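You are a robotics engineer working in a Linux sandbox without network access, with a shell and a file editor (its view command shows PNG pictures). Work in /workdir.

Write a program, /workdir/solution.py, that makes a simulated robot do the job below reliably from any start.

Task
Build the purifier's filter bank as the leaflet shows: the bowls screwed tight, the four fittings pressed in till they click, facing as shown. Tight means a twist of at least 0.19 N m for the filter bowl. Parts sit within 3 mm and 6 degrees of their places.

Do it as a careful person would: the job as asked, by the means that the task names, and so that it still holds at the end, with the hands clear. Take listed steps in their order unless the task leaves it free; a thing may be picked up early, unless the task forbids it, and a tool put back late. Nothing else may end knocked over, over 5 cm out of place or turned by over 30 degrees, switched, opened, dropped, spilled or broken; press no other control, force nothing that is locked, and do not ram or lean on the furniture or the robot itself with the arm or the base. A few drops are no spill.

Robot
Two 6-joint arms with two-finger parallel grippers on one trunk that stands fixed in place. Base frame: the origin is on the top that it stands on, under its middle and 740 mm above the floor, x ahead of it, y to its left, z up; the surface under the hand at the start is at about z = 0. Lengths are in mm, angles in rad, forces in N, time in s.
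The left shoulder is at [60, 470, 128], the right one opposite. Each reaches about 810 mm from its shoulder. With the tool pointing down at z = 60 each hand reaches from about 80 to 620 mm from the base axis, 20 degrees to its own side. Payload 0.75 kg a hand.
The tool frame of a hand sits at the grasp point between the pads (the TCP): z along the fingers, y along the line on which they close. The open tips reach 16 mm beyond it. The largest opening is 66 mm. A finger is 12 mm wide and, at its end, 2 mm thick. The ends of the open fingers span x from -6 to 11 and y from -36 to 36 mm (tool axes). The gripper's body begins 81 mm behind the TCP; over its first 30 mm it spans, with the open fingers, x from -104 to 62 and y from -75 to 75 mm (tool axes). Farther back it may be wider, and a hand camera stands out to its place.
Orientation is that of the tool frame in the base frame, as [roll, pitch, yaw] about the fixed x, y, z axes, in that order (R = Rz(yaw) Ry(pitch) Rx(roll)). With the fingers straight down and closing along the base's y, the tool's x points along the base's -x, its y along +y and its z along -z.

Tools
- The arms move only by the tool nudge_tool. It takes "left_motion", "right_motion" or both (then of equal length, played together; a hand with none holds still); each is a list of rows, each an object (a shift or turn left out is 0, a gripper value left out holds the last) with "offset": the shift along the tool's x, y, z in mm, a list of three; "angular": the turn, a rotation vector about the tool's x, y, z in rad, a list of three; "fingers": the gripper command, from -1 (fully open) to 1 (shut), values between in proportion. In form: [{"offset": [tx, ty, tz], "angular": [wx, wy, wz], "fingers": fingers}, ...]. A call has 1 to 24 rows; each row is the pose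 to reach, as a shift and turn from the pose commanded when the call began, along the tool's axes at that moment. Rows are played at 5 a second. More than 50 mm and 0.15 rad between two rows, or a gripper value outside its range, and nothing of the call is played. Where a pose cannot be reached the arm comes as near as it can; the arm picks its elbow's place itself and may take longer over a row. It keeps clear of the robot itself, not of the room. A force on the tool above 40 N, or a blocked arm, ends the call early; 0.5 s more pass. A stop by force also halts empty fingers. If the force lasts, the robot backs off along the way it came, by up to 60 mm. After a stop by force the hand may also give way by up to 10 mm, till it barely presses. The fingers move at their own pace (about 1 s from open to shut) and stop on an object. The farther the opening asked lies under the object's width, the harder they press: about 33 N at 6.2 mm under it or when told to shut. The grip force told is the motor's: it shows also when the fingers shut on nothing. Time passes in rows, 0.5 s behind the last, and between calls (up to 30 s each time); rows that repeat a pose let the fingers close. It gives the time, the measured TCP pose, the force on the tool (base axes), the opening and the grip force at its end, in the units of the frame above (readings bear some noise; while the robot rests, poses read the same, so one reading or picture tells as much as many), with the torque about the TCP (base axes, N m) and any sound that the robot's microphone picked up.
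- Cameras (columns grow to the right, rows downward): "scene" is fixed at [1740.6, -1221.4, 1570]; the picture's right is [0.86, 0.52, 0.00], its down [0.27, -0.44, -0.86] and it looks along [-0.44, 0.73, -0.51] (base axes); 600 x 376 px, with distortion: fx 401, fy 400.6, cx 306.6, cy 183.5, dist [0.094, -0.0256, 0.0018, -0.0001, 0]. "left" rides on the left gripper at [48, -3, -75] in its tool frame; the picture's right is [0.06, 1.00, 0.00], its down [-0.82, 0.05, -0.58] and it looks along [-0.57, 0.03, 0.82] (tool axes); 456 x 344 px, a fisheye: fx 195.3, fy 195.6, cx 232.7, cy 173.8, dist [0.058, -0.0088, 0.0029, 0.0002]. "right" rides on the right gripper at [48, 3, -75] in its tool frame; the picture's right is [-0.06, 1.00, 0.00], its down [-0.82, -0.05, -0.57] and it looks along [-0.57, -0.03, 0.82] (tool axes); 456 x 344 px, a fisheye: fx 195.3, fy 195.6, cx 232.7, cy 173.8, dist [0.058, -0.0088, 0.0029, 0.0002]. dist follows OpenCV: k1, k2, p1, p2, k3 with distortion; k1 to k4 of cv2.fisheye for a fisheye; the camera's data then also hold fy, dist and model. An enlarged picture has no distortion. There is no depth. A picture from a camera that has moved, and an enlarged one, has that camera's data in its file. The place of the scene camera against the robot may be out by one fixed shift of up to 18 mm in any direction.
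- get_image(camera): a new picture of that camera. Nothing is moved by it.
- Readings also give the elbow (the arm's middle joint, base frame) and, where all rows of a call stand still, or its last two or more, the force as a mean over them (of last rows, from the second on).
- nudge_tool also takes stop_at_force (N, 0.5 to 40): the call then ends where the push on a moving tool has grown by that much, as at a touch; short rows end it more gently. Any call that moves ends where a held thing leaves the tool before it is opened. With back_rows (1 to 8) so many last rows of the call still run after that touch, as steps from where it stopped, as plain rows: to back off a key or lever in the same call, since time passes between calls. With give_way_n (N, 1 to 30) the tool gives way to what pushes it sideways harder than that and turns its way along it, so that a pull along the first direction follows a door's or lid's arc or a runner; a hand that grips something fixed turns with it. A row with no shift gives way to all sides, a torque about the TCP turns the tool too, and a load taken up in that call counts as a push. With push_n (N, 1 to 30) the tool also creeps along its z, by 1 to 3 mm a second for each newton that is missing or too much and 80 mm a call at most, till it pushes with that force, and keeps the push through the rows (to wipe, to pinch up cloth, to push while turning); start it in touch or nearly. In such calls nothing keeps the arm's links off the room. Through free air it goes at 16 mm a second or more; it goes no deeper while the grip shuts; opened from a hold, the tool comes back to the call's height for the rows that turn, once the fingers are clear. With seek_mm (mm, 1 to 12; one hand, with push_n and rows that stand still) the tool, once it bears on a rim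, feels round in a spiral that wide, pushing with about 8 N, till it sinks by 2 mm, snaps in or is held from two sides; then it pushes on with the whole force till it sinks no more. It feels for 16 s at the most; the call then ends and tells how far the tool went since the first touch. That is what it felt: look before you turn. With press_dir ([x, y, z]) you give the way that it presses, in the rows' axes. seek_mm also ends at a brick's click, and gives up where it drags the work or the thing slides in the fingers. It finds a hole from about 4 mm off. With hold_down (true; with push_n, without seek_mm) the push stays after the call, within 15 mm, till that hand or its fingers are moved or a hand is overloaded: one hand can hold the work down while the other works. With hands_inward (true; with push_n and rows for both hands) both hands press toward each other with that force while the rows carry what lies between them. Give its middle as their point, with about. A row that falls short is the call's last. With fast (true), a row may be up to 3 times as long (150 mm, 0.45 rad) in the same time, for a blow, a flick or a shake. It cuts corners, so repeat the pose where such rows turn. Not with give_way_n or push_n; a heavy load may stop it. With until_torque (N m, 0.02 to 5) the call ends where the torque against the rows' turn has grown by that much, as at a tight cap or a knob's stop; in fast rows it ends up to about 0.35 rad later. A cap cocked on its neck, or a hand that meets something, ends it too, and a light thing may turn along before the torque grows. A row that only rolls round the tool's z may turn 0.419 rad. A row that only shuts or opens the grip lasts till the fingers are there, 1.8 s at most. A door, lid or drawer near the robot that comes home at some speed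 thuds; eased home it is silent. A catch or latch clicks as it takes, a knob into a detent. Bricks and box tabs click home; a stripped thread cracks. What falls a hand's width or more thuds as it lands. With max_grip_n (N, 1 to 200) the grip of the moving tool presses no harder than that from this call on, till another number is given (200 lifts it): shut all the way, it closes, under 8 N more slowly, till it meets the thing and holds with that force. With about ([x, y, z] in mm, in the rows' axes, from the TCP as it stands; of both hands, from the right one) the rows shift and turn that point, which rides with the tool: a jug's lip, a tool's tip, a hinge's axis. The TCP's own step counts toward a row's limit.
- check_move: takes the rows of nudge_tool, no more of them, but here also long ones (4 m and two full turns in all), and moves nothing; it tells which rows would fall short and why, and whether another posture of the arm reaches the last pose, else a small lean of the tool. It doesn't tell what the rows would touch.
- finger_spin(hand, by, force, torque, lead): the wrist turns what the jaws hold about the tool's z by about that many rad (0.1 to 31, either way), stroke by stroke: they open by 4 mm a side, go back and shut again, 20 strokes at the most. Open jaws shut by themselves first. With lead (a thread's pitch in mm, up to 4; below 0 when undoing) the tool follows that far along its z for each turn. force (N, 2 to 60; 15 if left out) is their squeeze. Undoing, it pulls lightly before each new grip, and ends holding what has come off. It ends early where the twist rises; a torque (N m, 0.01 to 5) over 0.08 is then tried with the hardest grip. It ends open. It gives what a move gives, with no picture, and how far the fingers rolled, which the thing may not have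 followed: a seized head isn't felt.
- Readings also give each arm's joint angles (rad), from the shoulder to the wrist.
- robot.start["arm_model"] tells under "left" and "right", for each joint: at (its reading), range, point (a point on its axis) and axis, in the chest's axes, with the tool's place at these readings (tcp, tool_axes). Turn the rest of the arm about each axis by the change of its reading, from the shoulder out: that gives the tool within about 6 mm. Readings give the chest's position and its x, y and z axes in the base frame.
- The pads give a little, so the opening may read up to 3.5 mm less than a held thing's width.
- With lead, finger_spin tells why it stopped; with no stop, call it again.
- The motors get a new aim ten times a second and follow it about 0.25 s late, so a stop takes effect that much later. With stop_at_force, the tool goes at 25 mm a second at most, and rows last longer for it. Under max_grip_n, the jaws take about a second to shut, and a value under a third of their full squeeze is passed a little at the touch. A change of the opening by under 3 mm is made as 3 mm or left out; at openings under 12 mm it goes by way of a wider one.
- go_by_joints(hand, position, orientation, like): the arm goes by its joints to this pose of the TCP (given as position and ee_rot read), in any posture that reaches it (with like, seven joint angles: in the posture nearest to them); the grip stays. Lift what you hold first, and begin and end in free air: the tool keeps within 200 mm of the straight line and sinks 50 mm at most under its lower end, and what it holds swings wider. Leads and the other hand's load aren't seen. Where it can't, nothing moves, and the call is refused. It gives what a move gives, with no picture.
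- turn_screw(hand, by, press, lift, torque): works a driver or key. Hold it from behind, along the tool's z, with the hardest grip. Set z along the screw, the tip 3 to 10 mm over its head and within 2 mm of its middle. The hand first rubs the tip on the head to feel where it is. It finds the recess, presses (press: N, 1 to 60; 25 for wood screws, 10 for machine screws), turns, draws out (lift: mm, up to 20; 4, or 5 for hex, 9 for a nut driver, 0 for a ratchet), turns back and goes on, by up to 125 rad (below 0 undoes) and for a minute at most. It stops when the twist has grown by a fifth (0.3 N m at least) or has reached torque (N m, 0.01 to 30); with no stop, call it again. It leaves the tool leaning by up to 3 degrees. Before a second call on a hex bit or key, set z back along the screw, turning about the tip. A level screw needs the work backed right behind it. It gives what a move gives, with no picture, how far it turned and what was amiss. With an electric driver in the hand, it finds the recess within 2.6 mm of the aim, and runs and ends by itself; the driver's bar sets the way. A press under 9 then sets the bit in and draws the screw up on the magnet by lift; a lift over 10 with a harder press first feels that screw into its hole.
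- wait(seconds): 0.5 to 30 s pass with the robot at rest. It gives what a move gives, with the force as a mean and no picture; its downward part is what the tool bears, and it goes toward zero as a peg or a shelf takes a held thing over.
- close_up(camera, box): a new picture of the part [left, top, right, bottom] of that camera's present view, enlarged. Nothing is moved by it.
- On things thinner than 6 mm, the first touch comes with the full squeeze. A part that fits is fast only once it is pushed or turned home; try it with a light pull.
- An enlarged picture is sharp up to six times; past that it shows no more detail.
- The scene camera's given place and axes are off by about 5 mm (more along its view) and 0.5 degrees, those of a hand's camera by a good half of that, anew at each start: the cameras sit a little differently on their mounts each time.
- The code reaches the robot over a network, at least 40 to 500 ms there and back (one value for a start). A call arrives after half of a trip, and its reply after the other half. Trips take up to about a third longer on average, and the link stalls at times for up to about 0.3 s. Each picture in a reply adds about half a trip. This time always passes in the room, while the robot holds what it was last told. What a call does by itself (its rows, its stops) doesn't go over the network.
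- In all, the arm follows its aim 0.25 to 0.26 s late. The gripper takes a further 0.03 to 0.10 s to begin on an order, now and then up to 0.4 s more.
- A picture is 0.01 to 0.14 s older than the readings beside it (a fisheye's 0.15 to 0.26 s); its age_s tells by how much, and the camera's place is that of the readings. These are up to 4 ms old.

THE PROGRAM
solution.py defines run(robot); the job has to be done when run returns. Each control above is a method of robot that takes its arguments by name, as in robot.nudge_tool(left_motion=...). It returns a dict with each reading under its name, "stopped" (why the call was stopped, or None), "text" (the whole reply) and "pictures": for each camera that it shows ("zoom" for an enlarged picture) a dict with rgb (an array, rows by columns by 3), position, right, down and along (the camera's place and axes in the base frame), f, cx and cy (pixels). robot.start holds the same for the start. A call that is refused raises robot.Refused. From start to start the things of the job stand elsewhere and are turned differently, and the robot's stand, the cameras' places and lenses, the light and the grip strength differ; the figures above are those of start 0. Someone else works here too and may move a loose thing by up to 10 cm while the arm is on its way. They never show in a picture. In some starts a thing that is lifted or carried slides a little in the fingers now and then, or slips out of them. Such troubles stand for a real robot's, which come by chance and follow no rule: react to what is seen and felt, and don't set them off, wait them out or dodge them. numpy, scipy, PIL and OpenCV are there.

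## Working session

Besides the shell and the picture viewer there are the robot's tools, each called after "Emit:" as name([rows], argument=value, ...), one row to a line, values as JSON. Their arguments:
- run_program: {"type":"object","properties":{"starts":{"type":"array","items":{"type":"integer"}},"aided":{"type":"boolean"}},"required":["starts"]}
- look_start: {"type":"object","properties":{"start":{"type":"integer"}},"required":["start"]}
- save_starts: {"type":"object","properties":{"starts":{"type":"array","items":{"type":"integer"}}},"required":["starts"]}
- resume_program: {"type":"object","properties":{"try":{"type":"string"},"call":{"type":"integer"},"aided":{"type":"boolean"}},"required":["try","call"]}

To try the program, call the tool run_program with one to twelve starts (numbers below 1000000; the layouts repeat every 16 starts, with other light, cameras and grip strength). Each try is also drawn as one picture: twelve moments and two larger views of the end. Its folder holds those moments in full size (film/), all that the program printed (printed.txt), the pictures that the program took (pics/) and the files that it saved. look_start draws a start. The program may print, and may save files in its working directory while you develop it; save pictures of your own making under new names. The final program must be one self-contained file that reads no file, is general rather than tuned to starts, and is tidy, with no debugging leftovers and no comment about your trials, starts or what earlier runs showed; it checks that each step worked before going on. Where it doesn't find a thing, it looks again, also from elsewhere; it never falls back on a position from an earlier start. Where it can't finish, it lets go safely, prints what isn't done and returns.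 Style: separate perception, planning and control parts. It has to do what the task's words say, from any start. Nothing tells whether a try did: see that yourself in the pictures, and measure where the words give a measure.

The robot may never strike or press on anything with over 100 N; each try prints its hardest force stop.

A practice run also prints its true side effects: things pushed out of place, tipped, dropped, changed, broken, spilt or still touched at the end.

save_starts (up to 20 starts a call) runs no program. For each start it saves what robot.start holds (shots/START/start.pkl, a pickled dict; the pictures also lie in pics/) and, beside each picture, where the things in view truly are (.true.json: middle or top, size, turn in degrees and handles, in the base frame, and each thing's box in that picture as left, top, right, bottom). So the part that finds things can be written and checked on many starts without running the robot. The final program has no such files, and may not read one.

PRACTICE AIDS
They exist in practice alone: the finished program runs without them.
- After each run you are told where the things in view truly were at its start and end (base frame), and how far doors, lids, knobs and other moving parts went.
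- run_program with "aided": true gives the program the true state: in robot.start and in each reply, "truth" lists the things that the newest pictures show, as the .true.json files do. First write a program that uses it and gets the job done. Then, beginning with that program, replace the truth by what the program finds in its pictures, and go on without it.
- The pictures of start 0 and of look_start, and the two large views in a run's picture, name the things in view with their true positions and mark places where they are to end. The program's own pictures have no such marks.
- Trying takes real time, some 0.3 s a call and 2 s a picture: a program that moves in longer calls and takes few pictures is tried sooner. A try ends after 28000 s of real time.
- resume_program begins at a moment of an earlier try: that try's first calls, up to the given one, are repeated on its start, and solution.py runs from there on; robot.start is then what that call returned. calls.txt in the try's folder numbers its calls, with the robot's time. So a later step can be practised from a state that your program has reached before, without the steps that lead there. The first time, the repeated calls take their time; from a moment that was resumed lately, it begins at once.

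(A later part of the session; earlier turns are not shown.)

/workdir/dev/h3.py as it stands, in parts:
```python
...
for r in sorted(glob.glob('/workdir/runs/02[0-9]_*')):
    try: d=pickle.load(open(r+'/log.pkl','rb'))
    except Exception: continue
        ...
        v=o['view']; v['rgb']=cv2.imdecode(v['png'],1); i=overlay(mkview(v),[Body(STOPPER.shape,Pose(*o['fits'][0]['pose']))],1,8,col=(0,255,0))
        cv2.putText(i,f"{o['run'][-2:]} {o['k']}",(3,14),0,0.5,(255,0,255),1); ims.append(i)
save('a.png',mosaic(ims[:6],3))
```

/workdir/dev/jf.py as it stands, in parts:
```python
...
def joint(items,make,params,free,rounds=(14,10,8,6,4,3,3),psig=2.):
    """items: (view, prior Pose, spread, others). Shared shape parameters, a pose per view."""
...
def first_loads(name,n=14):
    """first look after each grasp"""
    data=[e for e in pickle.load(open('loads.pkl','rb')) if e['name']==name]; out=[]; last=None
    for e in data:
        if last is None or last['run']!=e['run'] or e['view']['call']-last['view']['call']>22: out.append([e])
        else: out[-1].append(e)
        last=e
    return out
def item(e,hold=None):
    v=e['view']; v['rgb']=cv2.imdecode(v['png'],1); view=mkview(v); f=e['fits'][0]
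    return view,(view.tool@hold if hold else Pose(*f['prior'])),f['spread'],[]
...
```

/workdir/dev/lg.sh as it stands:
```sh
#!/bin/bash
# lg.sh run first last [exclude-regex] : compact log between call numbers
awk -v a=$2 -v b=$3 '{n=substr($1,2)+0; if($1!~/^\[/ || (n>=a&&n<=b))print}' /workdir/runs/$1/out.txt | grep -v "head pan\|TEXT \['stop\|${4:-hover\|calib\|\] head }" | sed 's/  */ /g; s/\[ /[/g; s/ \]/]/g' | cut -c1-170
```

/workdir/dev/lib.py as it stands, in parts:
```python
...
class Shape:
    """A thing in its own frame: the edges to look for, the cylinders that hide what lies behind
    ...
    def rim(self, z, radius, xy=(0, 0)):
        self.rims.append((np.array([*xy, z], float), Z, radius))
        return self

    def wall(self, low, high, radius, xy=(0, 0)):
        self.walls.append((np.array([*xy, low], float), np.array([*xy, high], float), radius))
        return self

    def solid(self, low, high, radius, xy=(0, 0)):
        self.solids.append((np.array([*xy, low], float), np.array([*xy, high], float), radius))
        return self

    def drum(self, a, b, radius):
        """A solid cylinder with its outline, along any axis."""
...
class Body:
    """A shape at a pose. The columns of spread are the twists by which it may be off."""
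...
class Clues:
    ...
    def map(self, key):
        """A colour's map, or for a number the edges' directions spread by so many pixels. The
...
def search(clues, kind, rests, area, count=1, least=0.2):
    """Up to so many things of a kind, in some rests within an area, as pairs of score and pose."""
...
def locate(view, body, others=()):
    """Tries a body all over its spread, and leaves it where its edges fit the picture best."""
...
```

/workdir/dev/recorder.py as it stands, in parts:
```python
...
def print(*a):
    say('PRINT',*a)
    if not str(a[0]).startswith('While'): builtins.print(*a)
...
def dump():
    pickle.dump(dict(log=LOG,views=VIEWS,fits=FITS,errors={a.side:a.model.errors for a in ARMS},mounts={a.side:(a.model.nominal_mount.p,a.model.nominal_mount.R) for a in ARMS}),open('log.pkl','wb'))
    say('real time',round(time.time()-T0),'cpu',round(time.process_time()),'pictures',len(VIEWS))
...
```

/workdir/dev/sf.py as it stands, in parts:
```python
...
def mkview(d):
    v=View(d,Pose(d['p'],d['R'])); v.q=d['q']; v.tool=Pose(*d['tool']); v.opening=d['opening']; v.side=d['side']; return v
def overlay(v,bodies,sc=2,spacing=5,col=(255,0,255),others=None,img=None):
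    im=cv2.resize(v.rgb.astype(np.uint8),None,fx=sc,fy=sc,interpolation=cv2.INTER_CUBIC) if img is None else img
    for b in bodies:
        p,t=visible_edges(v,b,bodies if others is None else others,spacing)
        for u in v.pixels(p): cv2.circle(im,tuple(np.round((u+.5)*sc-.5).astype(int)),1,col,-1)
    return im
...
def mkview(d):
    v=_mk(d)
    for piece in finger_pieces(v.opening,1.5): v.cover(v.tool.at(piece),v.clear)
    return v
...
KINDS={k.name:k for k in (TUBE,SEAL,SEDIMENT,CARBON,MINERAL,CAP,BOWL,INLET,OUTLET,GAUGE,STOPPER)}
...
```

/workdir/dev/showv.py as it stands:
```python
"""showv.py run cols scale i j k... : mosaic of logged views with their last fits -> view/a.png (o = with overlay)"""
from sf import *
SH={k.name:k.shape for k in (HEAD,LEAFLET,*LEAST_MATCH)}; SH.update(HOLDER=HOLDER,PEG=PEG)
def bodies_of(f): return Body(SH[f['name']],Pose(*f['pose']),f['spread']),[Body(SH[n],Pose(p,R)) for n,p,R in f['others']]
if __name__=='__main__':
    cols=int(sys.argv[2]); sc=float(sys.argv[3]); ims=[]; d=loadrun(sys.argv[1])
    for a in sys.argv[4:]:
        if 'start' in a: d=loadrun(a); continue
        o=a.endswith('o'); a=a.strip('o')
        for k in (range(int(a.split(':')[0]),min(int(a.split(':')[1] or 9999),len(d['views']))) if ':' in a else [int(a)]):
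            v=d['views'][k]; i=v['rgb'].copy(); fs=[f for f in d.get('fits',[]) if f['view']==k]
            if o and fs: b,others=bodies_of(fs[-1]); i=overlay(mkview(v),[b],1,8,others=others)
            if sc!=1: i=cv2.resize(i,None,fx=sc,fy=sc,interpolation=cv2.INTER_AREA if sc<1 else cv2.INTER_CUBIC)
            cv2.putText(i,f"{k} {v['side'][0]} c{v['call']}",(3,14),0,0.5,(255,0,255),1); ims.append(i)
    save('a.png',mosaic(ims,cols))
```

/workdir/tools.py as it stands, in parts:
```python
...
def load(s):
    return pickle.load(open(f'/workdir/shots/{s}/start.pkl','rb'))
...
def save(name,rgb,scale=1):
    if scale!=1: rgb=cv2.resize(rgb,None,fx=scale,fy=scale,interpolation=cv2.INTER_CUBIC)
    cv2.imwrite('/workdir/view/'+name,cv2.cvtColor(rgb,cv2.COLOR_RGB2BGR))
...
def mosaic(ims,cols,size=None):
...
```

View /workdir/view/a.png

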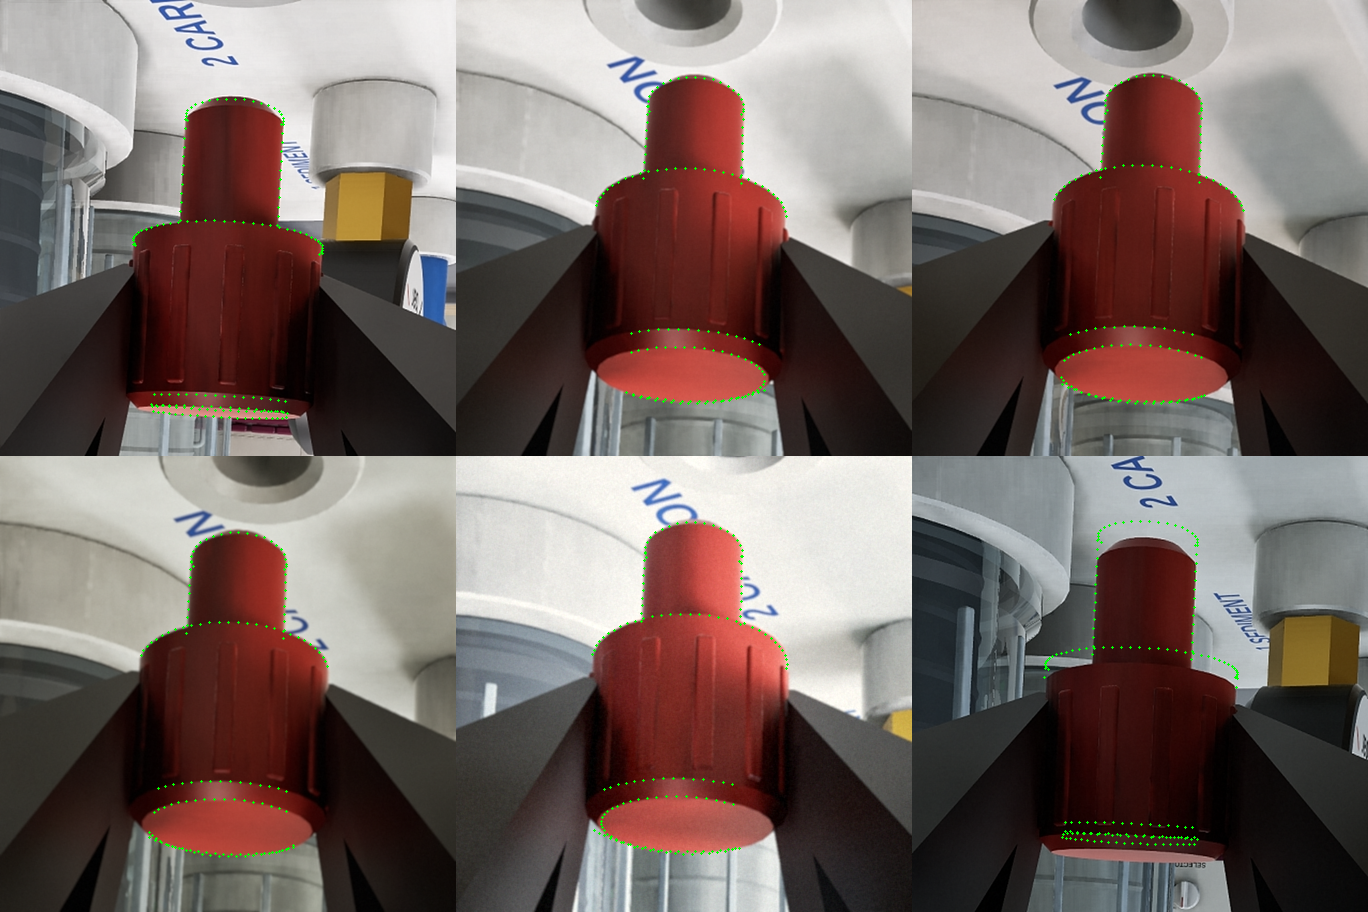

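```bash
cd /workdir/dev; export OMP_NUM_THREADS=1; cat > h5.py <<'E'
from jf import *
def items_of(name,n=24):
    groups=[g for g in first_loads(name) if g[0]['run'][:3]!='024']; rng=np.random.default_rng(0); rng.shuffle(groups)
    out=[]
    for g in groups[:n]:
        e=g[min(1,len(g)-1)]; v,prior,sp,o=item(e); b=Body(KINDS[name].shape,prior,sp); locate(v,b); out.append((v,b.pose,sp,o))
    return out
def elbow(p):
    s=Shape(spacing=3.0).drum((0,0,p['z0']),(0,0,p['zb']),p['rs']).drum((0,0,p['zb']),(0,0,p['zt']),p['rb']).rim(p['top'],p['rt']).drum((p['x1'],0,p['zc']),(p['x2'],0,p['zc']),p['rc'])
    root,end=np.array([[4.0,0,p['zc']],[p['xe'],0,p['zc']]])
    s.rims+=[(end,X,p['re']),(np.array([p['x2'],0,p['zc']]),X,2.9)]; s.walls.append((root,end,p['re'])); s.solids.append((root,end-0.3*X,p['re']-.1)); return s
def gauge(p):
    s=Shape(spacing=3.0).drum((0,0,p['z0']),(0,0,p['zb']),p['rs']).drum((p['xa'],0,42),(p['xb'],0,42),p['r']).solid(p['zb'],24,6.4)
    s.rims.append((np.array([p['xc'],0,42]),X,p['rc'])); return s
if __name__=='__main__':
    ims=[]
    P=dict(z0=1.1,rs=4.68,zb=13,zt=36,rb=8,top=38,rt=6,x1=21.4,x2=23.1,zc=29,rc=6.05,xe=20.5,re=7.5)
    items=items_of('blue inlet elbow',14)+items_of('yellow outlet elbow',10)
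    P,poses=joint(items,elbow,P,['z0','rs','zb','zt','rb','rt','x1','x2','zc','rc','xe','re'],(10,10,8,6,4,3,3,3))
    ims+=[overlay(it[0],[Body(elbow(P),p)],1,8,col=(255,0,255)) for it,p in list(zip(items,poses))[::8]]
    P=dict(z0=1.1,rs=4.68,zb=13,xa=-6.7,xb=8.3,r=19,xc=-8.8,rc=17.05)
    items=items_of('pressure gauge')
    P,poses=joint(items,gauge,P,['z0','rs','zb','xa','xb','r','xc','rc'],(10,10,8,6,4,3,3,3))
    ims+=[overlay(it[0],[Body(gauge(P),p)],1,8,col=(255,0,255)) for it,p in list(zip(items,poses))[:3]]
    save('a.png',mosaic(ims,3))
E
python3 h5.py
```

```text
z0=0.98(0.16) rs=4.67(0.03) zb=12.78(0.11) zt=35.99(0.03) rb=8.00(0.04) rt=6.00(0.03) x1=21.57(0.11) x2=23.11(0.11) zc=28.98(0.07) rc=6.06(0.03) xe=20.47(0.10) re=7.50(0.03) share [0.76 0.79 0.89] mean w [-0. -0. -0.  0. -0. -0.]
z0=1.57(0.27) rs=4.60(0.04) zb=13.00(2.00) xa=-7.06(0.07) xb=8.07(0.07) r=18.98(0.07) xc=-8.99(0.07) rc=17.13(0.09) share [0.7  0.78 0.85] mean w [ 0.   0.2 -0.   0.2  0.1  0.1]
```

View /workdir/view/a.png

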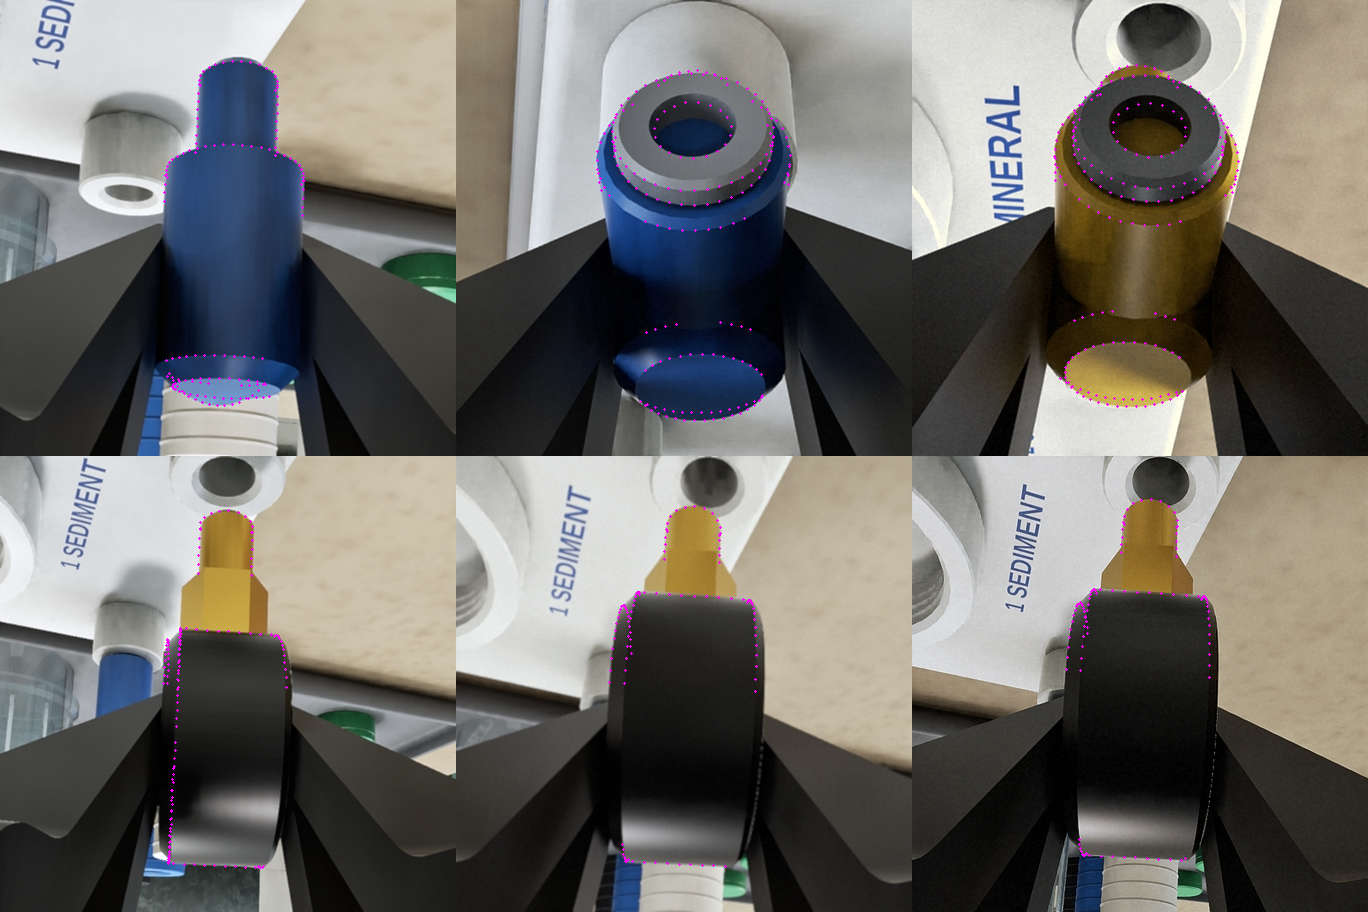

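```bash
cd /workdir/dev; export OMP_NUM_THREADS=1; cat > h6.py <<'E'
from jf import *
from showv import bodies_of
import glob
out=[]
for r in sorted(glob.glob('/workdir/runs/027_*')):
    d=pickle.load(open(r+'/log.pkl','rb')); g={}
    for f in d.get('fits',[]):
        if f['name']=='pressure gauge': g.setdefault(f['view'],[]).append(f)
    for k,fs in g.items():
        v=d['views'][k]; load=fs[0]['spread'].shape[1]==6 and np.allclose(fs[0]['spread'][:3,1],0.6*v['tool'][1][:,1],atol=1e-6)
        if not load: out.append(dict(run=r.split('/')[-1],k=k,view=v,fits=fs))
pickle.dump(out,open('gauges.pkl','wb'))
out.sort(key=lambda o:max(f['share'] for f in o['fits'])); print([round(max(f['share'] for f in o['fits']),2) for o in out])
ims=[]
for o in out[:24:2]:
    v=o['view']; v['rgb']=cv2.imdecode(v['png'],1); b,others=bodies_of(max(o['fits'],key=lambda f:f['share'])); i=overlay(mkview(v),[b],1,8,others=others)
    i=cv2.resize(i,None,fx=.75,fy=.75,interpolation=cv2.INTER_AREA); cv2.putText(i,f"{o['run'][-2:]} {o['k']}",(3,14),0,0.5,(255,0,255),1); ims.append(i)
save('a.png',mosaic(ims,4))
E
python3 h6.py
```

```text
[0.37, 0.39, 0.41, 0.44, 0.45, 0.46, 0.46, 0.49, 0.51, 0.52, 0.52, 0.54, 0.54, 0.57, 0.57, 0.59, 0.61, 0.62, 0.63, 0.63, 0.63, 0.64, 0.65, 0.65, 0.66, 0.66, 0.66, 0.67, 0.67, 0.67, 0.67, 0.68, 0.68, 0.68, 0.69, 0.69, 0.7, 0.7, 0.71, 0.71, 0.72, 0.72, 0.72, 0.73, 0.73, 0.73, 0.73, 0.73, 0.74, 0.75, 0.75, 0.75, 0.75, 0.75, 0.76, 0.76, 0.76, 0.77, 0.77, 0.77, 0.77, 0.77, 0.78, 0.78, 0.78, 0.79, 0.79, 0.79, 0.79, 0.8, 0.81, 0.81, 0.82, 0.82, 0.82, 0.83, 0.83]
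```

View /workdir/view/a.png

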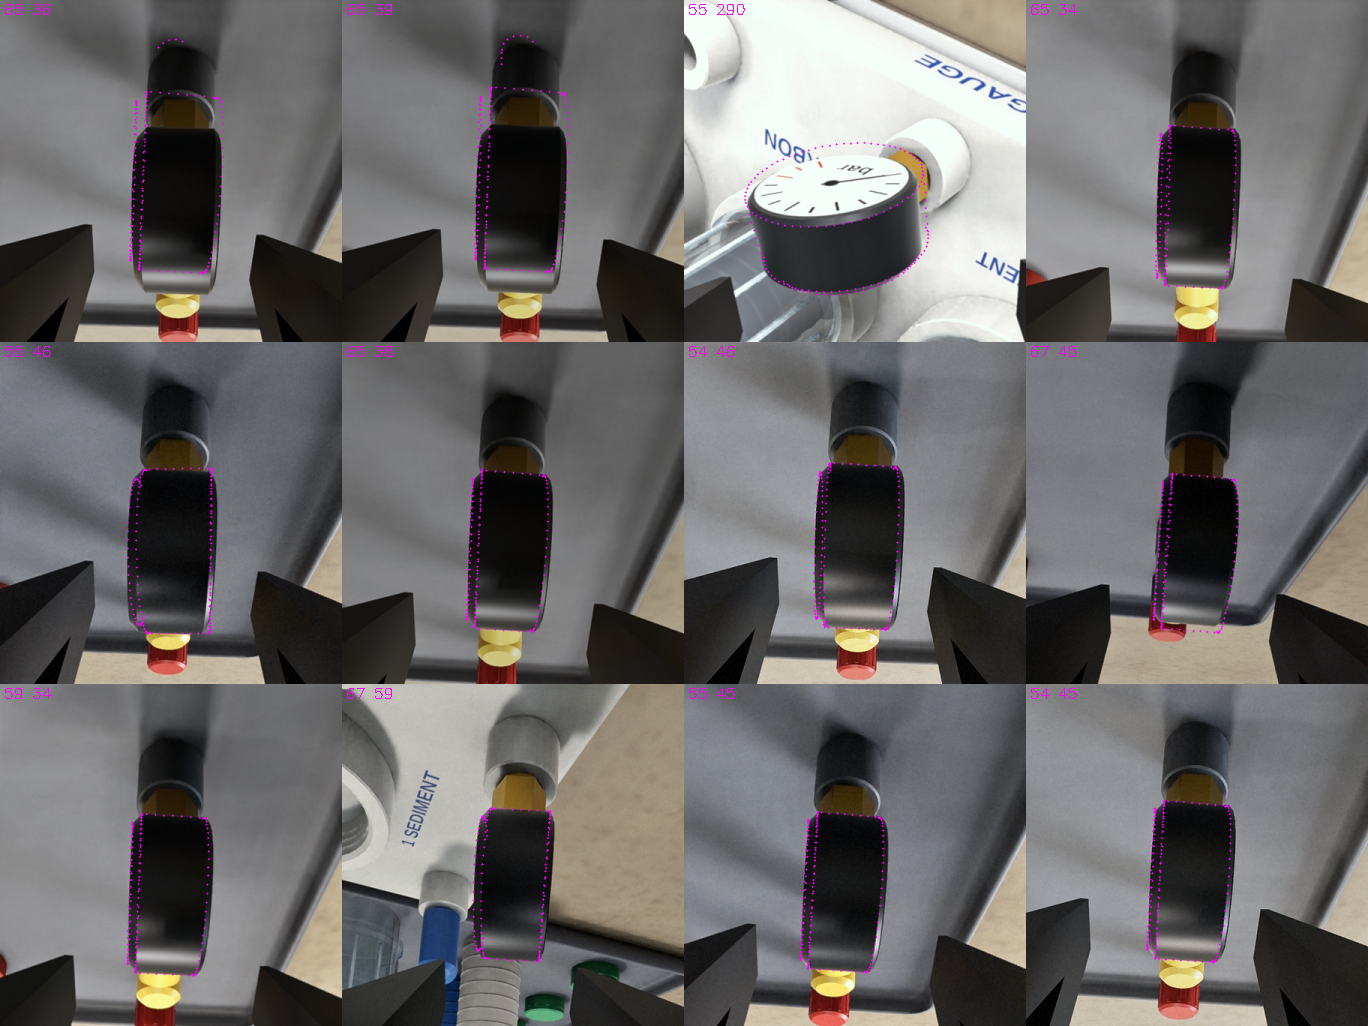

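```bash
cd /workdir/dev; export OMP_NUM_THREADS=1; cat > h7.py <<'E'
from jf import *
from h5 import items_of
from showv import bodies_of
def gauge(p):
    s=Shape(spacing=3.0).drum((0,0,p['z0']),(0,0,13),p['rs']).drum((p['xa'],0,42),(p['xb'],0,42),p['r']).solid(13,24,6.4)
    s.rims+=[(np.array([p['xc'],0,42]),X,p['rc']),(np.array([p['xd'],0,42]),X,p['rd'])]; return s
items=items_of('pressure gauge')
G=[o for o in pickle.load(open('gauges.pkl','rb')) if max(f['share'] for f in o['fits'])>.55]
for o in G[::2]:
    v=o['view']; v['rgb']=cv2.imdecode(v['png'],1); b,others=bodies_of(max(o['fits'],key=lambda f:f['share'])); items.append((mkview(v),b.pose,b.spread,others))
P=dict(z0=1.1,rs=4.67,xa=-7,xb=8.0,r=19,xc=-9,rc=17.1,xd=9.3,rd=17.3)
P,poses=joint(items,gauge,P,['xa','xb','r','xc','rc','xd','rd'],(8,6,6,4,4,3,3,3,3))
save('a.png',mosaic([overlay(it[0],[Body(gauge(P),p)],1,8,others=it[3]) for it,p in list(zip(items,poses))[3::7][:6]],3))
E
python3 h7.py
```

```text
xa=-7.01(0.06) xb=8.10(0.06) r=18.95(0.03) xc=-9.00(0.06) rc=16.98(0.05) xd=9.37(0.06) rd=16.97(0.03) share [0.65 0.8  0.86] mean w [-0.   0.1 -0.   0.1 -0.   0. ]
```

View /workdir/view/a.png

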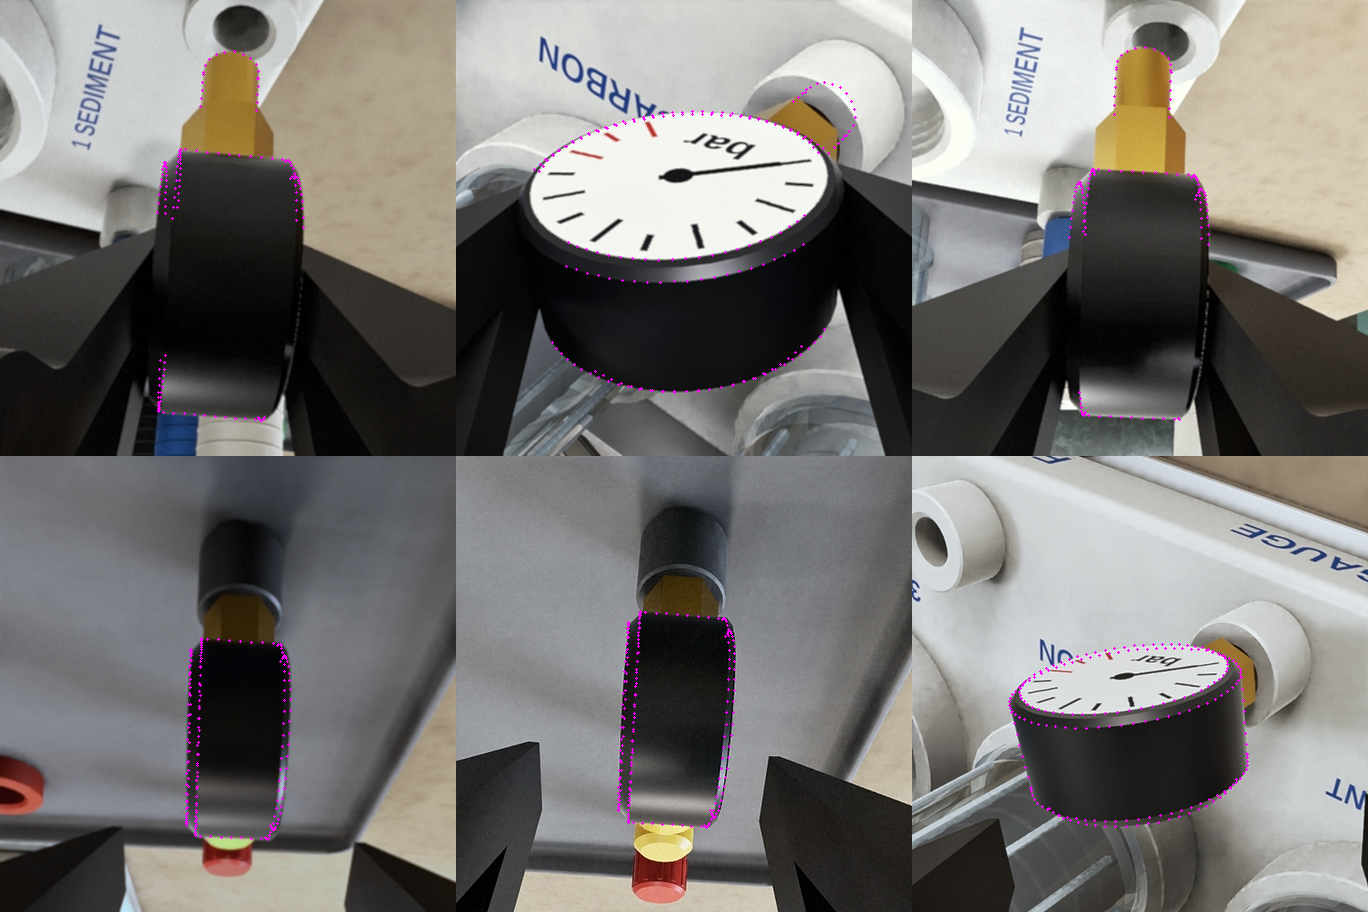

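```bash
cd /workdir/dev; export OMP_NUM_THREADS=1; cat > h8.py <<'E'
from jf import *
from h5 import items_of
def sl(p):
    h,r=p['h'],p['r']; s=Shape().wall(1,h-1,r).solid(p['c']+0.3,h-p['c']-0.3,r-0.1)
    return s.rim(p['e'],r).rim(h-p['e'],r).rim(p['c'],p['b']).rim(h-p['c'],p['b'])
def cap(p): return Shape().drum((0,0,p['z0']),(0,0,p['z1']),p['r']).rim(14,p['rt'])
def bowl(p):
    s=Shape().rim(0,p['r0']).wall(1,p['za'],p['r0']).rim(p['za'],p['rf']).rim(p['zb'],p['rf']).wall(72,107,p['r1'])
    return s.rim(p['zc'],p['r1']).rim(112,p['rt']).solid(1,107,25.4).solid(15.3,18.7,28.8)
ims=[]
for name,make,P,free in (('core tube',sl,dict(h=96,r=8.9,b=5.85,c=.8,e=.5),'r b c e'),('mineral cartridge',sl,dict(h=79,r=19,b=9.75,c=1.55,e=.5),'r b c e'),('carbon cartridge',sl,dict(h=79,r=19,b=9.75,c=1.55,e=.5),'r b c e'),('sediment cartridge',sl,dict(h=79,r=19,b=9.75,c=1.55,e=.5),'r b c e'),
    ('end cap',cap,dict(z0=.3,z1=12.75,r=17,rt=15.8),'z0 z1 r rt'),('filter bowl',bowl,dict(r0=25.6,za=15,rf=29,zb=19,r1=26.1,zc=108,rt=22.2),'r0 za rf zb r1 zc rt')):
    items=items_of(name,16); print(name,end=' '); P,poses=joint(items,make,P,free.split(),(8,6,6,4,3,3,3))
    ims.append(overlay(items[1][0],[Body(make(P),poses[1])],1,8))
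save('a.png',mosaic(ims,3))
E
python3 h8.py
```

```text
core tube r=8.93(0.05) b=5.86(0.06) c=1.16(0.27) e=0.79(0.27) share [0.8  0.87 0.97] mean w [-0.1  0.  -0.  -0.   0.2  0. ]
mineral cartridge r=19.20(0.09) b=9.93(0.06) c=1.94(0.22) e=1.05(0.21) share [0.74 0.9  0.97] mean w [-0.1  0.  -0.  -0.   0.1  0. ]
carbon cartridge r=19.23(0.11) b=9.81(0.10) c=2.14(0.23) e=0.99(0.23) share [0.85 0.93 0.96] mean w [-0.3 -0.  -0.1 -0.1  0.2  0. ]
sediment cartridge r=19.28(0.11) b=9.95(0.07) c=2.80(0.24) e=1.69(0.24) share [0.81 0.95 0.98] mean w [-0.5 -0.1 -0.2  0.1  0.2 -0. ]
end cap z0=0.38(0.07) z1=12.91(0.02) r=17.01(0.08) rt=15.69(0.08) share [0.77 0.88 0.93] mean w [ 0.  -0.   0.   0.  -0.1 -0. ]
filter bowl r0=25.33(0.13) za=15.11(0.17) rf=28.92(0.09) zb=19.33(0.17) r1=26.32(0.10) zc=108.13(0.08) rt=22.06(0.15) share [0.66 0.75 0.88] mean w [ 0.  -0.   0.  -0.   0.1  0. ]
```

View /workdir/view/a.png

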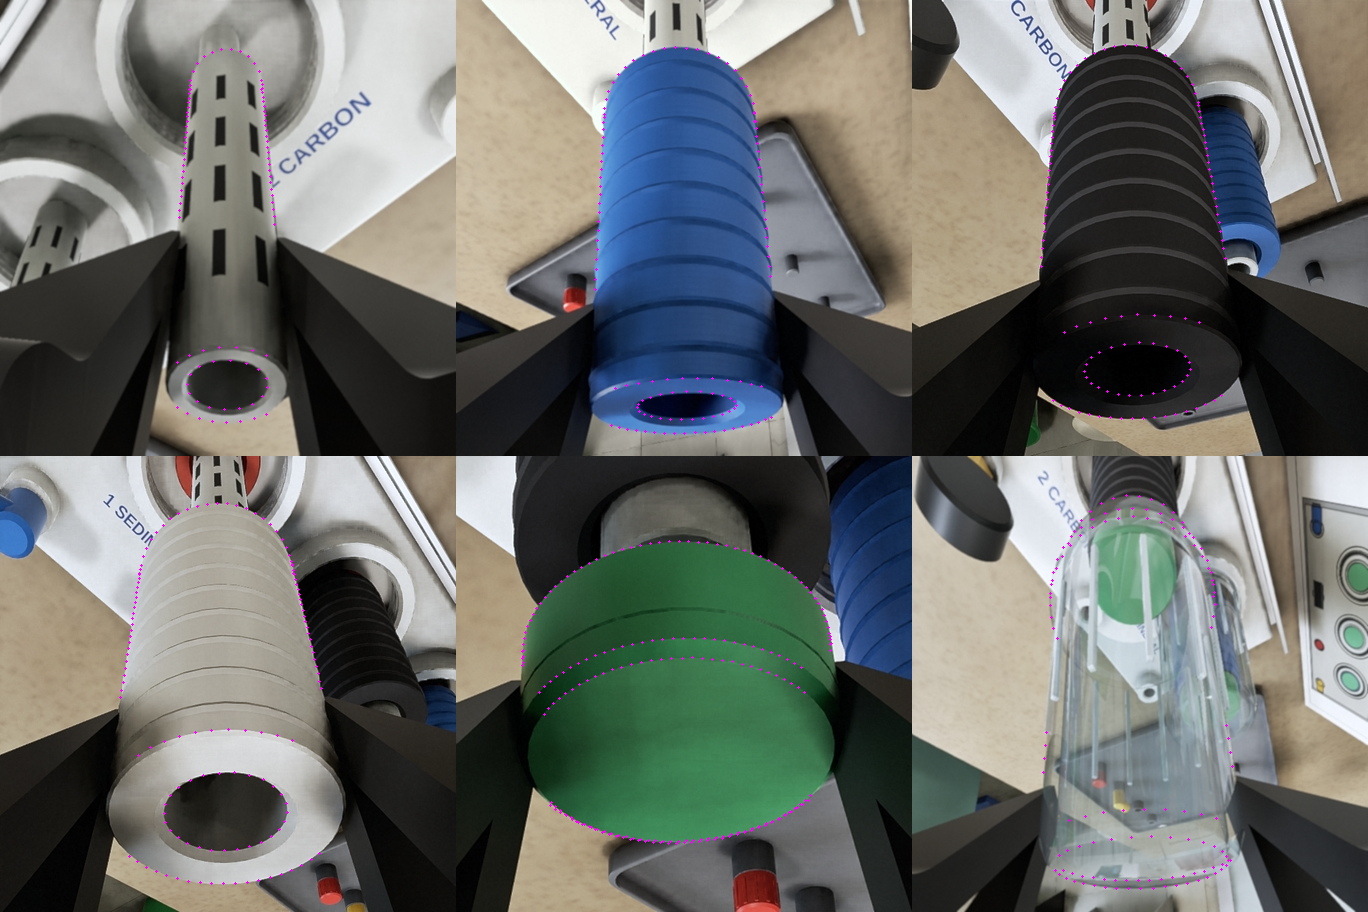

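```bash
cd /workdir; cat dev/ed.py; grep -n "DIAL" src/*.py; cat > dev/h9.py <<'E'
import re,glob,numpy as np
from collections import defaultdict
S=defaultdict(list)
for r in sorted(glob.glob('/workdir/runs/027_*')):
    last=[]
    for l in open(r+'/out.txt'):
        m=re.search(r'fit (.*?) (\d+) (\d) (\d+) ([\d.]+) \[.*match ([-\d.]+)',l)
        if m: last.append((float(m[5]),float(m[6]),int(m[3]))); continue
        m=re.search(r'\] (seated|loose|load) (.*?) (\d+) (None)?',l)
        if m and last:
            if not m[4]: S[m[2],m[1]].append(max(last,key=lambda t:t[0]-.05*t[2])[:2]+(r[-2:]+'/'+m[3],))
            last=[]
for k in sorted(S):
    a=np.array([s[:2] for s in S[k]]); lo=sorted(S[k],key=lambda s:s[1])[:2]; ls=sorted(S[k])[:2]
    print(k[0][:14],k[1],len(a),'share',np.percentile(a[:,0],[5,50]).round(2).tolist(),'match',np.percentile(a[:,1],[5,50]).round(2).tolist(),'low',' '.join(f'{s[2]}:{s[0]},{s[1]}' for s in dict.fromkeys(lo+ls)))
E
python3 dev/h9.py
```

```text
def sub(path,old,new,count=1):
    path='/workdir/src/'+path
    s=open(path).read(); assert old in s,(path,old); open(path,'w').write(s.replace(old,new,count))
def between(path,a,b,new):
    path='/workdir/src/'+path
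    s=open(path).read(); i=s.index(a); j=s.index(b,i) if b else len(s); open(path,'w').write(s[:i]+new+s[j:])
src/24_things.py:16:DIAL = np.array([8.3, 0.0, 42.0])
src/24_things.py:70:    shape = stem().drum((-6.7, 0, 42), DIAL, 19.0).solid(12, 24, 6.4)
src/45_tracking.py:39:    eye = pose.local(view.pose.p) - DIAL * Z
src/45_tracking.py:40:    pixels = view.pixels(pose.at(circle(DIAL * [np.sign(eye[0]), 1, 1], X, 8, 20)))
src/45_tracking.py:41:    if abs(eye[0]) - DIAL[0] < 0.15 * np.linalg.norm(eye) or not view.shows(pixels).all():
blue inlet elb load 64 share [0.62, 0.74] match [0.4, 0.46] low 46/27:0.7,0.37 65/285:0.77,0.37 46/24:0.6,0.4 59/27:0.6,0.5
blue inlet elb loose 24 share [0.69, 0.83] match [0.36, 0.44] low 32/23:0.71,0.34 46/23:0.68,0.36 45/25:0.69,0.37
blue inlet elb seated 66 share [0.72, 0.83] match [0.36, 0.58] low 46/30:0.79,0.32 59/33:0.83,0.34 45/35:0.63,0.48 53/323:0.7,0.53
carbon cartrid load 27 share [0.59, 0.65] match [0.45, 0.54] low 67/157:0.69,0.41 53/148:0.59,0.45 55/154:0.59,0.53
carbon cartrid loose 18 share [0.64, 0.76] match [0.46, 0.62] low 67/156:0.65,0.41 67/155:0.57,0.47
carbon cartrid seated 9 share [0.65, 0.76] match [0.48, 0.51] low 54/153:0.76,0.48 58/173:0.66,0.48 67/163:0.65,0.55
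core tube load 108 share [0.7, 0.78] match [0.52, 0.56] low 45/56:0.67,0.46 46/43:0.73,0.48 32/43:0.66,0.51
core tube loose 72 share [0.69, 0.84] match [0.56, 0.64] low 45/70:0.7,0.49 59/44:0.8,0.54 45/69:0.64,0.65 57/55:0.66,0.57
core tube seated 36 share [0.64, 0.76] match [0.56, 0.63] low 45/59:0.48,0.19 32/48:0.69,0.54 32/57:0.6,0.59
end cap load 81 share [0.76, 0.83] match [0.45, 0.52] low 65/177:0.8,0.21 54/174:0.77,0.3 57/170:0.73,0.48 65/169:0.75,0.48
end cap loose 54 share [0.82, 0.9] match [0.63, 0.67] low 65/176:0.93,0.49 59/176:0.89,0.62 67/174:0.82,0.64 63/157:0.82,0.65
end cap seated 27 share [0.83, 0.89] match [0.64, 0.66] low 67/190:0.84,0.62 53/178:0.92,0.64 59/183:0.81,0.64 55/193:0.82,0.69
filter bowl load 145 share [0.53, 0.62] match [0.3, 0.39] low 65/258:0.6,0.26 65/260:0.63,0.26 54/249:0.5,0.33 57/251:0.52,0.3
filter bowl loose 65 share [0.49, 0.6] match [0.27, 0.4] low 63/196:0.48,0.17 67/201:0.59,0.26 55/250:0.46,0.32
filter bowl seated 55 share [0.48, 0.55] match [0.29, 0.4] low 67/212:0.45,0.24 54/202:0.45,0.26
mineral cartri load 33 share [0.61, 0.69] match [0.44, 0.56] low 59/124:0.67,0.34 65/142:0.62,0.42 54/138:0.57,0.56 67/148:0.6,0.46
mineral cartri loose 21 share [0.65, 0.72] match [0.53, 0.62] low 55/140:0.7,0.53 59/125:0.82,0.53 54/137:0.64,0.63 67/147:0.65,0.62
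mineral cartri seated 21 share [0.62, 0.71] match [0.53, 0.57] low 55/148:0.75,0.53 58/158:0.62,0.53 58/160:0.62,0.54
pressure gauge load 48 share [0.61, 0.73] match [0.24, 0.34] low 59/294:0.8,0.23 53/291:0.76,0.24 67/47:0.56,0.35 58/50:0.6,0.33
pressure gauge loose 26 share [0.47, 0.63] match [0.24, 0.3] low 54/46:0.54,0.24 63/34:0.68,0.24 65/39:0.41,0.33 65/34:0.46,0.26
pressure gauge seated 47 share [0.62, 0.75] match [0.25, 0.32] low 55/290:0.42,0.19 63/42:0.68,0.25 32/39:0.59,0.32
red stopper load 40 share [0.51, 0.6] match [0.31, 0.36] low 53/300:0.68,0.27 53/318:0.7,0.3 55/307:0.48,0.32 65/311:0.5,0.35
red stopper loose 36 share [0.53, 0.62] match [0.32, 0.41] low 59/321:0.52,0.25 67/344:0.43,0.27
red stopper seated 6 share [0.72, 0.83] match [0.39, 0.46] low 53/321:0.71,0.37 54/302:0.85,0.44 57/311:0.74,0.45
rubber seal load 97 share [0.74, 0.86] match [0.43, 0.49] low 53/84:0.98,0.4 53/83:0.86,0.41 57/83:0.72,0.47 67/89:0.73,0.49
rubber seal loose 84 share [0.83, 0.94] match [0.65, 0.68] low 67/105:0.9,0.63 46/82:0.82,0.64 32/68:0.8,0.68
rubber seal seated 92 share [0.82, 0.94] match [0.37, 0.4] low 53/127:0.72,0.36 57/127:0.92,0.36 58/110:0.78,0.38
sediment cartr load 29 share [0.74, 0.81] match [0.39, 0.49] low 65/157:0.85,0.25 55/160:0.76,0.38 67/166:0.66,0.41 54/157:0.74,0.51
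sediment cartr loose 18 share [0.64, 0.75] match [0.34, 0.56] low 55/159:0.78,0.31 65/156:0.73,0.34 54/154:0.6,0.56 53/152:0.65,0.64
sediment cartr seated 9 share [0.62, 0.72] match [0.34, 0.47] low 57/158:0.76,0.31 55/166:0.66,0.38 67/172:0.59,0.46
yellow outlet  load 27 share [0.68, 0.77] match [0.27, 0.37] low 63/295:0.8,0.26 63/298:0.82,0.27 53/283:0.68,0.36 57/289:0.68,0.37
yellow outlet  loose 18 share [0.82, 0.88] match [0.4, 0.58] low 53/279:0.83,0.35 53/278:0.82,0.41 57/286:0.82,0.53
yellow outlet  seated 15 share [0.74, 0.84] match [0.43, 0.52] low 54/285:0.84,0.42 53/286:0.76,0.43 53/325:0.73,0.55 58/328:0.75,0.52
```

```bash
cd /workdir; cat > dev/h10.py <<'E'
import re,glob
for r in sorted(glob.glob('/workdir/runs/027_*')):
    on=False; out=[]
    for l in open(r+'/out.txt'):
        if 'load rubber seal' in l: on=True; cur=[]
        elif on and '] ' in l and ' push ' in l:
            m=re.search(r'push ([\d.]+) \[(.*?)\]',l); x,y,z=map(float,m[2].split()); cur.append(f'{float(m[1]):.0f}:{z}')
        elif on and 'seated rubber' in l:
            m=re.search(r'\(\(\[(.*?)\]\), \(\[(.*?)\]',l); out.append(' '.join(cur)+' > '+(m[1].split(',')[2].strip()+' t'+str(round(sum(float(a)**2 for a in m[2].split(','))**.5)) if m else 'None')); on=False
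    print(r[-2:],' | '.join(out))
E
python3 dev/h10.py; bash dev/lg.sh 027_start63 598 640 "hover\|calib\|\] head \|loose" | head -32;  bash dev/lg.sh 027_start67 1000 1016 | head -24
```

```text
32 0:119.8 1:119.7 4:119.3 7:119.2 10:119.0 > 119.7 t2 | 0:119.7 0:117.5 2:117.3 5:117.1 8:114.1 > None
45 0:121.6 2:121.6 5:121.4 8:121.5 10:121.4 > None | 0:114.3 > None
46 0:118.8 1:118.5 4:118.5 7:118.4 10:118.2 > 118.1 t0
53 0:120.2 3:119.7 6:119.7 9:119.6 10:119.6 > 119. t2 | 0:118.8 1:118.5 4:118.5 7:118.6 10:118.3 > 117.7 t1 | 0:118.2 3:117.6 6:117.3 9:117.2 10:117.2 > 117.4 t1
54 0:118.2 1:117.5 4:117.3 7:117.2 10:116.8 > 117. t1 | 0:120.0 1:119.2 4:118.6 7:117.6 10:117.6 > 117.8 t1 | 0:120.4 1:118.5 4:118.3 7:117.6 10:117.2 > 118. t4
55 0:120.6 1:117.1 2:117.0 > 115.6 t6 | 0:118.4 1:115.5 > 116.3 t8 | 0:117.7 1:117.3 4:117.5 7:117.4 10:117.2 > 116.7 t1
57 0:119.9 0:118.9 3:117.3 4:117.0 > 117.1 t1 | 0:119.1 1:118.9 4:116.7 > 117.4 t1 | 0:119.0 1:117.2 3:116.8 > 117.2 t0
58 0:119.5 1:118.9 4:118.6 7:118.5 10:118.4 > 118.7 t2 | 0:120.6 2:118.3 4:116.2 > 115.6 t4 | 0:119.3 1:118.0 3:117.7 6:117.7 9:117.5 > 117.5 t1
59 0:120.7 0:120.1 3:118.4 5:118.2 8:118.3 10:118.4 > 118. t1 | 0:120.9 1:119.3 4:117.5 5:117.4 8:117.5 10:117.3 > 117. t1 | 0:118.4 2:116.8 > 117.1 t1
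63 0:118.8 1:118.3 4:117.9 7:117.8 10:118.0 > 117.4 t2 | 0:119.1 1:117.4 2:117.1 6:116.0 > 116.7 t1 | 0:119.7 1:117.7 3:117.5 6:117.3 9:117.2 10:117.1 > 117.7 t2
65 0:120.6 2:119.6 5:119.1 8:118.9 10:118.8 > 118.2 t1 | 0:117.6 1:117.1 4:116.8 > 117.1 t1 | 0:119.7 2:118.8 4:118.4 8:118.6 10:118.3 > 118.5 t1
67 0:119.7 3:117.5 4:116.0 > 115.8 t0 | 0:119.3 0:118.2 4:118.0 6:117.8 10:117.7 > 118.2 t1 | 0:119.4 2:118.1 4:117.7 7:117.8 10:117.7 > 117.6 t1
[602 881s] fit end cap 182 0 234 0.89 [-0.1 0.2 -0. 0. -0.1 -0.] match 0.65
[602 881s] seated end cap 182 (([-0.1, 0.2, 113.3]), ([-0.1, -0.]), 'yaw', 50.0)
[602 881s] === STEP filter bowl 82.0 True
[602 881s] MOVE 3.5 right [427. -230. 4.] -> (-17.0, 82.0) hd/lean [-20, 45]
[604 886s] fit filter bowl 183 0 149 0.26 [4.1 -5.8 3.8 -0.1 0.2 0.] match 0.09
[605 886s] fit filter bowl 184 0 149 0.25 [5.5 -4.2 3.5 -0. -0.1 0.] match 0.1
[607 891s] fit filter bowl 185 0 178 0.19 [5.6 -7.6 -1.3 0.4 0.2 0.] match 0.01
[609 894s] fit filter bowl 186 0 177 0.15 [-0.7 8.9 0.7 -0.1 -0.1 -0.] match 0.01
[611 897s] fit filter bowl 187 0 179 0.11 [0.7 1. 0.1 0.1 0.1 -0.] match -0.0
[611 897s] PRINT While fitting the filter bowl: the filter bowl is not where it should be.
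[615 903s] found filter bowl 1 [((0.49), ([450., -248., 4.]), (1.0))]
[617 909s] fit filter bowl 190 0 176 0.58 [0.8 1. -0.7 0.2 -0.4 0.] match 0.47
[617 909s] MOVE 3.5 right [429. -311. 4.] -> (-17.0, 82.0) hd/lean [60, 45]
[619 913s] fit filter bowl 191 0 149 0.64 [-0.3 1.8 -0.8 0.5 0. 0.] match 0.37
[621 915s] fit filter bowl 192 0 154 0.64 [-0.3 -0.4 0.3 0.2 0.3 -0.] match 0.36
[625 921s] at grasp [0. -0. -1.2]
[626 923s] gripped 52.8 33.1 [0.2 -0.1 -0.7]
[628 924s] fit filter bowl 193 0 144 0.64 [-0.5 -0.4 -0.3 -0.1 0.4 0.1] match 0.46
[628 924s] fit filter bowl 193 1 144 0.61 [-1.1 -1.5 2.4 0.5 -0.2 -0.1] match 0.45
[628 924s] load filter bowl 193 [0.7 0.3 -0.2 -0.3 0.2 0.1]
[629 927s] STOPPED nudge_tool stopped in row 5 (right hand): the held thing left the tool; the commanded pose is now the measured one
[629 927s] TEXT ['heard: thud', 'stopped in row 5 (right hand): the held thing left the tool; the commanded pose is now the measured one']
[629 927s] PRINT While fitting the filter bowl: stopped in row 5 (right hand): the held thing left the tool; the commanded pose is now the measured one.
[634 934s] found filter bowl 1 [((0.29), ([459., -325., 28.]), (0.0))]
[636 941s] fit filter bowl 196 0 183 0.48 [0.3 0.7 -1. -0.3 -0.7 -0.3] match 0.17
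[636 941s] MOVE 3.4 right [451. -247. 3.] -> (-17.0, 82.0) hd/lean [70, 45]
[638 946s] fit filter bowl 197 0 152 0.68 [-1. 0.3 -0.1 0.2 0.3 0.] match 0.4
[640 948s] fit filter bowl 198 0 153 0.67 [0.4 -0.2 0.2 0.3 0.1 -0.] match 0.4
[1000 1619s] tight 915 [0.56] [-1.5]
[1005 1624s] fit filter bowl 257 0 166 0.54 [-1.3 0.4 -1.2 -1.8 0.1 -0.] match 0.46
[1005 1624s] fit filter bowl 257 1 165 0.47 [-1.4 0.4 0.3 -0.7 0.7 0.] match 0.45
[1005 1624s] seated filter bowl 257 (([-1.3, 0.4, 23.8]), ([0. , 1.8]), 'yaw', 0.0)
[1005 1624s] === STEP filter bowl -82.0 True
[1005 1624s] MOVE 0.2 right [430. -436. 4.] -> (-17.0, -82.0) hd/lean [10, 15]
[1007 1630s] fit filter bowl 258 0 162 0.21 [-5. 3.3 -1.2 -0.4 -0.2 -0.] match 0.14
[1007 1630s] loose filter bowl 258 None
[1008 1630s] fit filter bowl 259 0 162 0.22 [-5.1 3.3 -1.3 -0.4 -0.1 0.] match 0.14
[1008 1630s] loose filter bowl 259 None
[1010 1634s] fit filter bowl 260 0 175 0.19 [-0.9 3.2 -0.5 0.2 -0.2 -0.] match 0.08
[1010 1634s] loose filter bowl 260 None
[1012 1637s] fit filter bowl 261 0 177 0.16 [7.8 9.3 -0.6 0.3 -0.3 0.] match 0.01
[1012 1637s] loose filter bowl 261 None
[1014 1641s] fit filter bowl 262 0 177 0.19 [-1.6 -0.5 -0.4 -0. 0.4 0.] match 0.08
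[1014 1641s] loose filter bowl 262 None
[1014 1641s] PRINT While fitting the filter bowl: the filter bowl is not where it should be.
```

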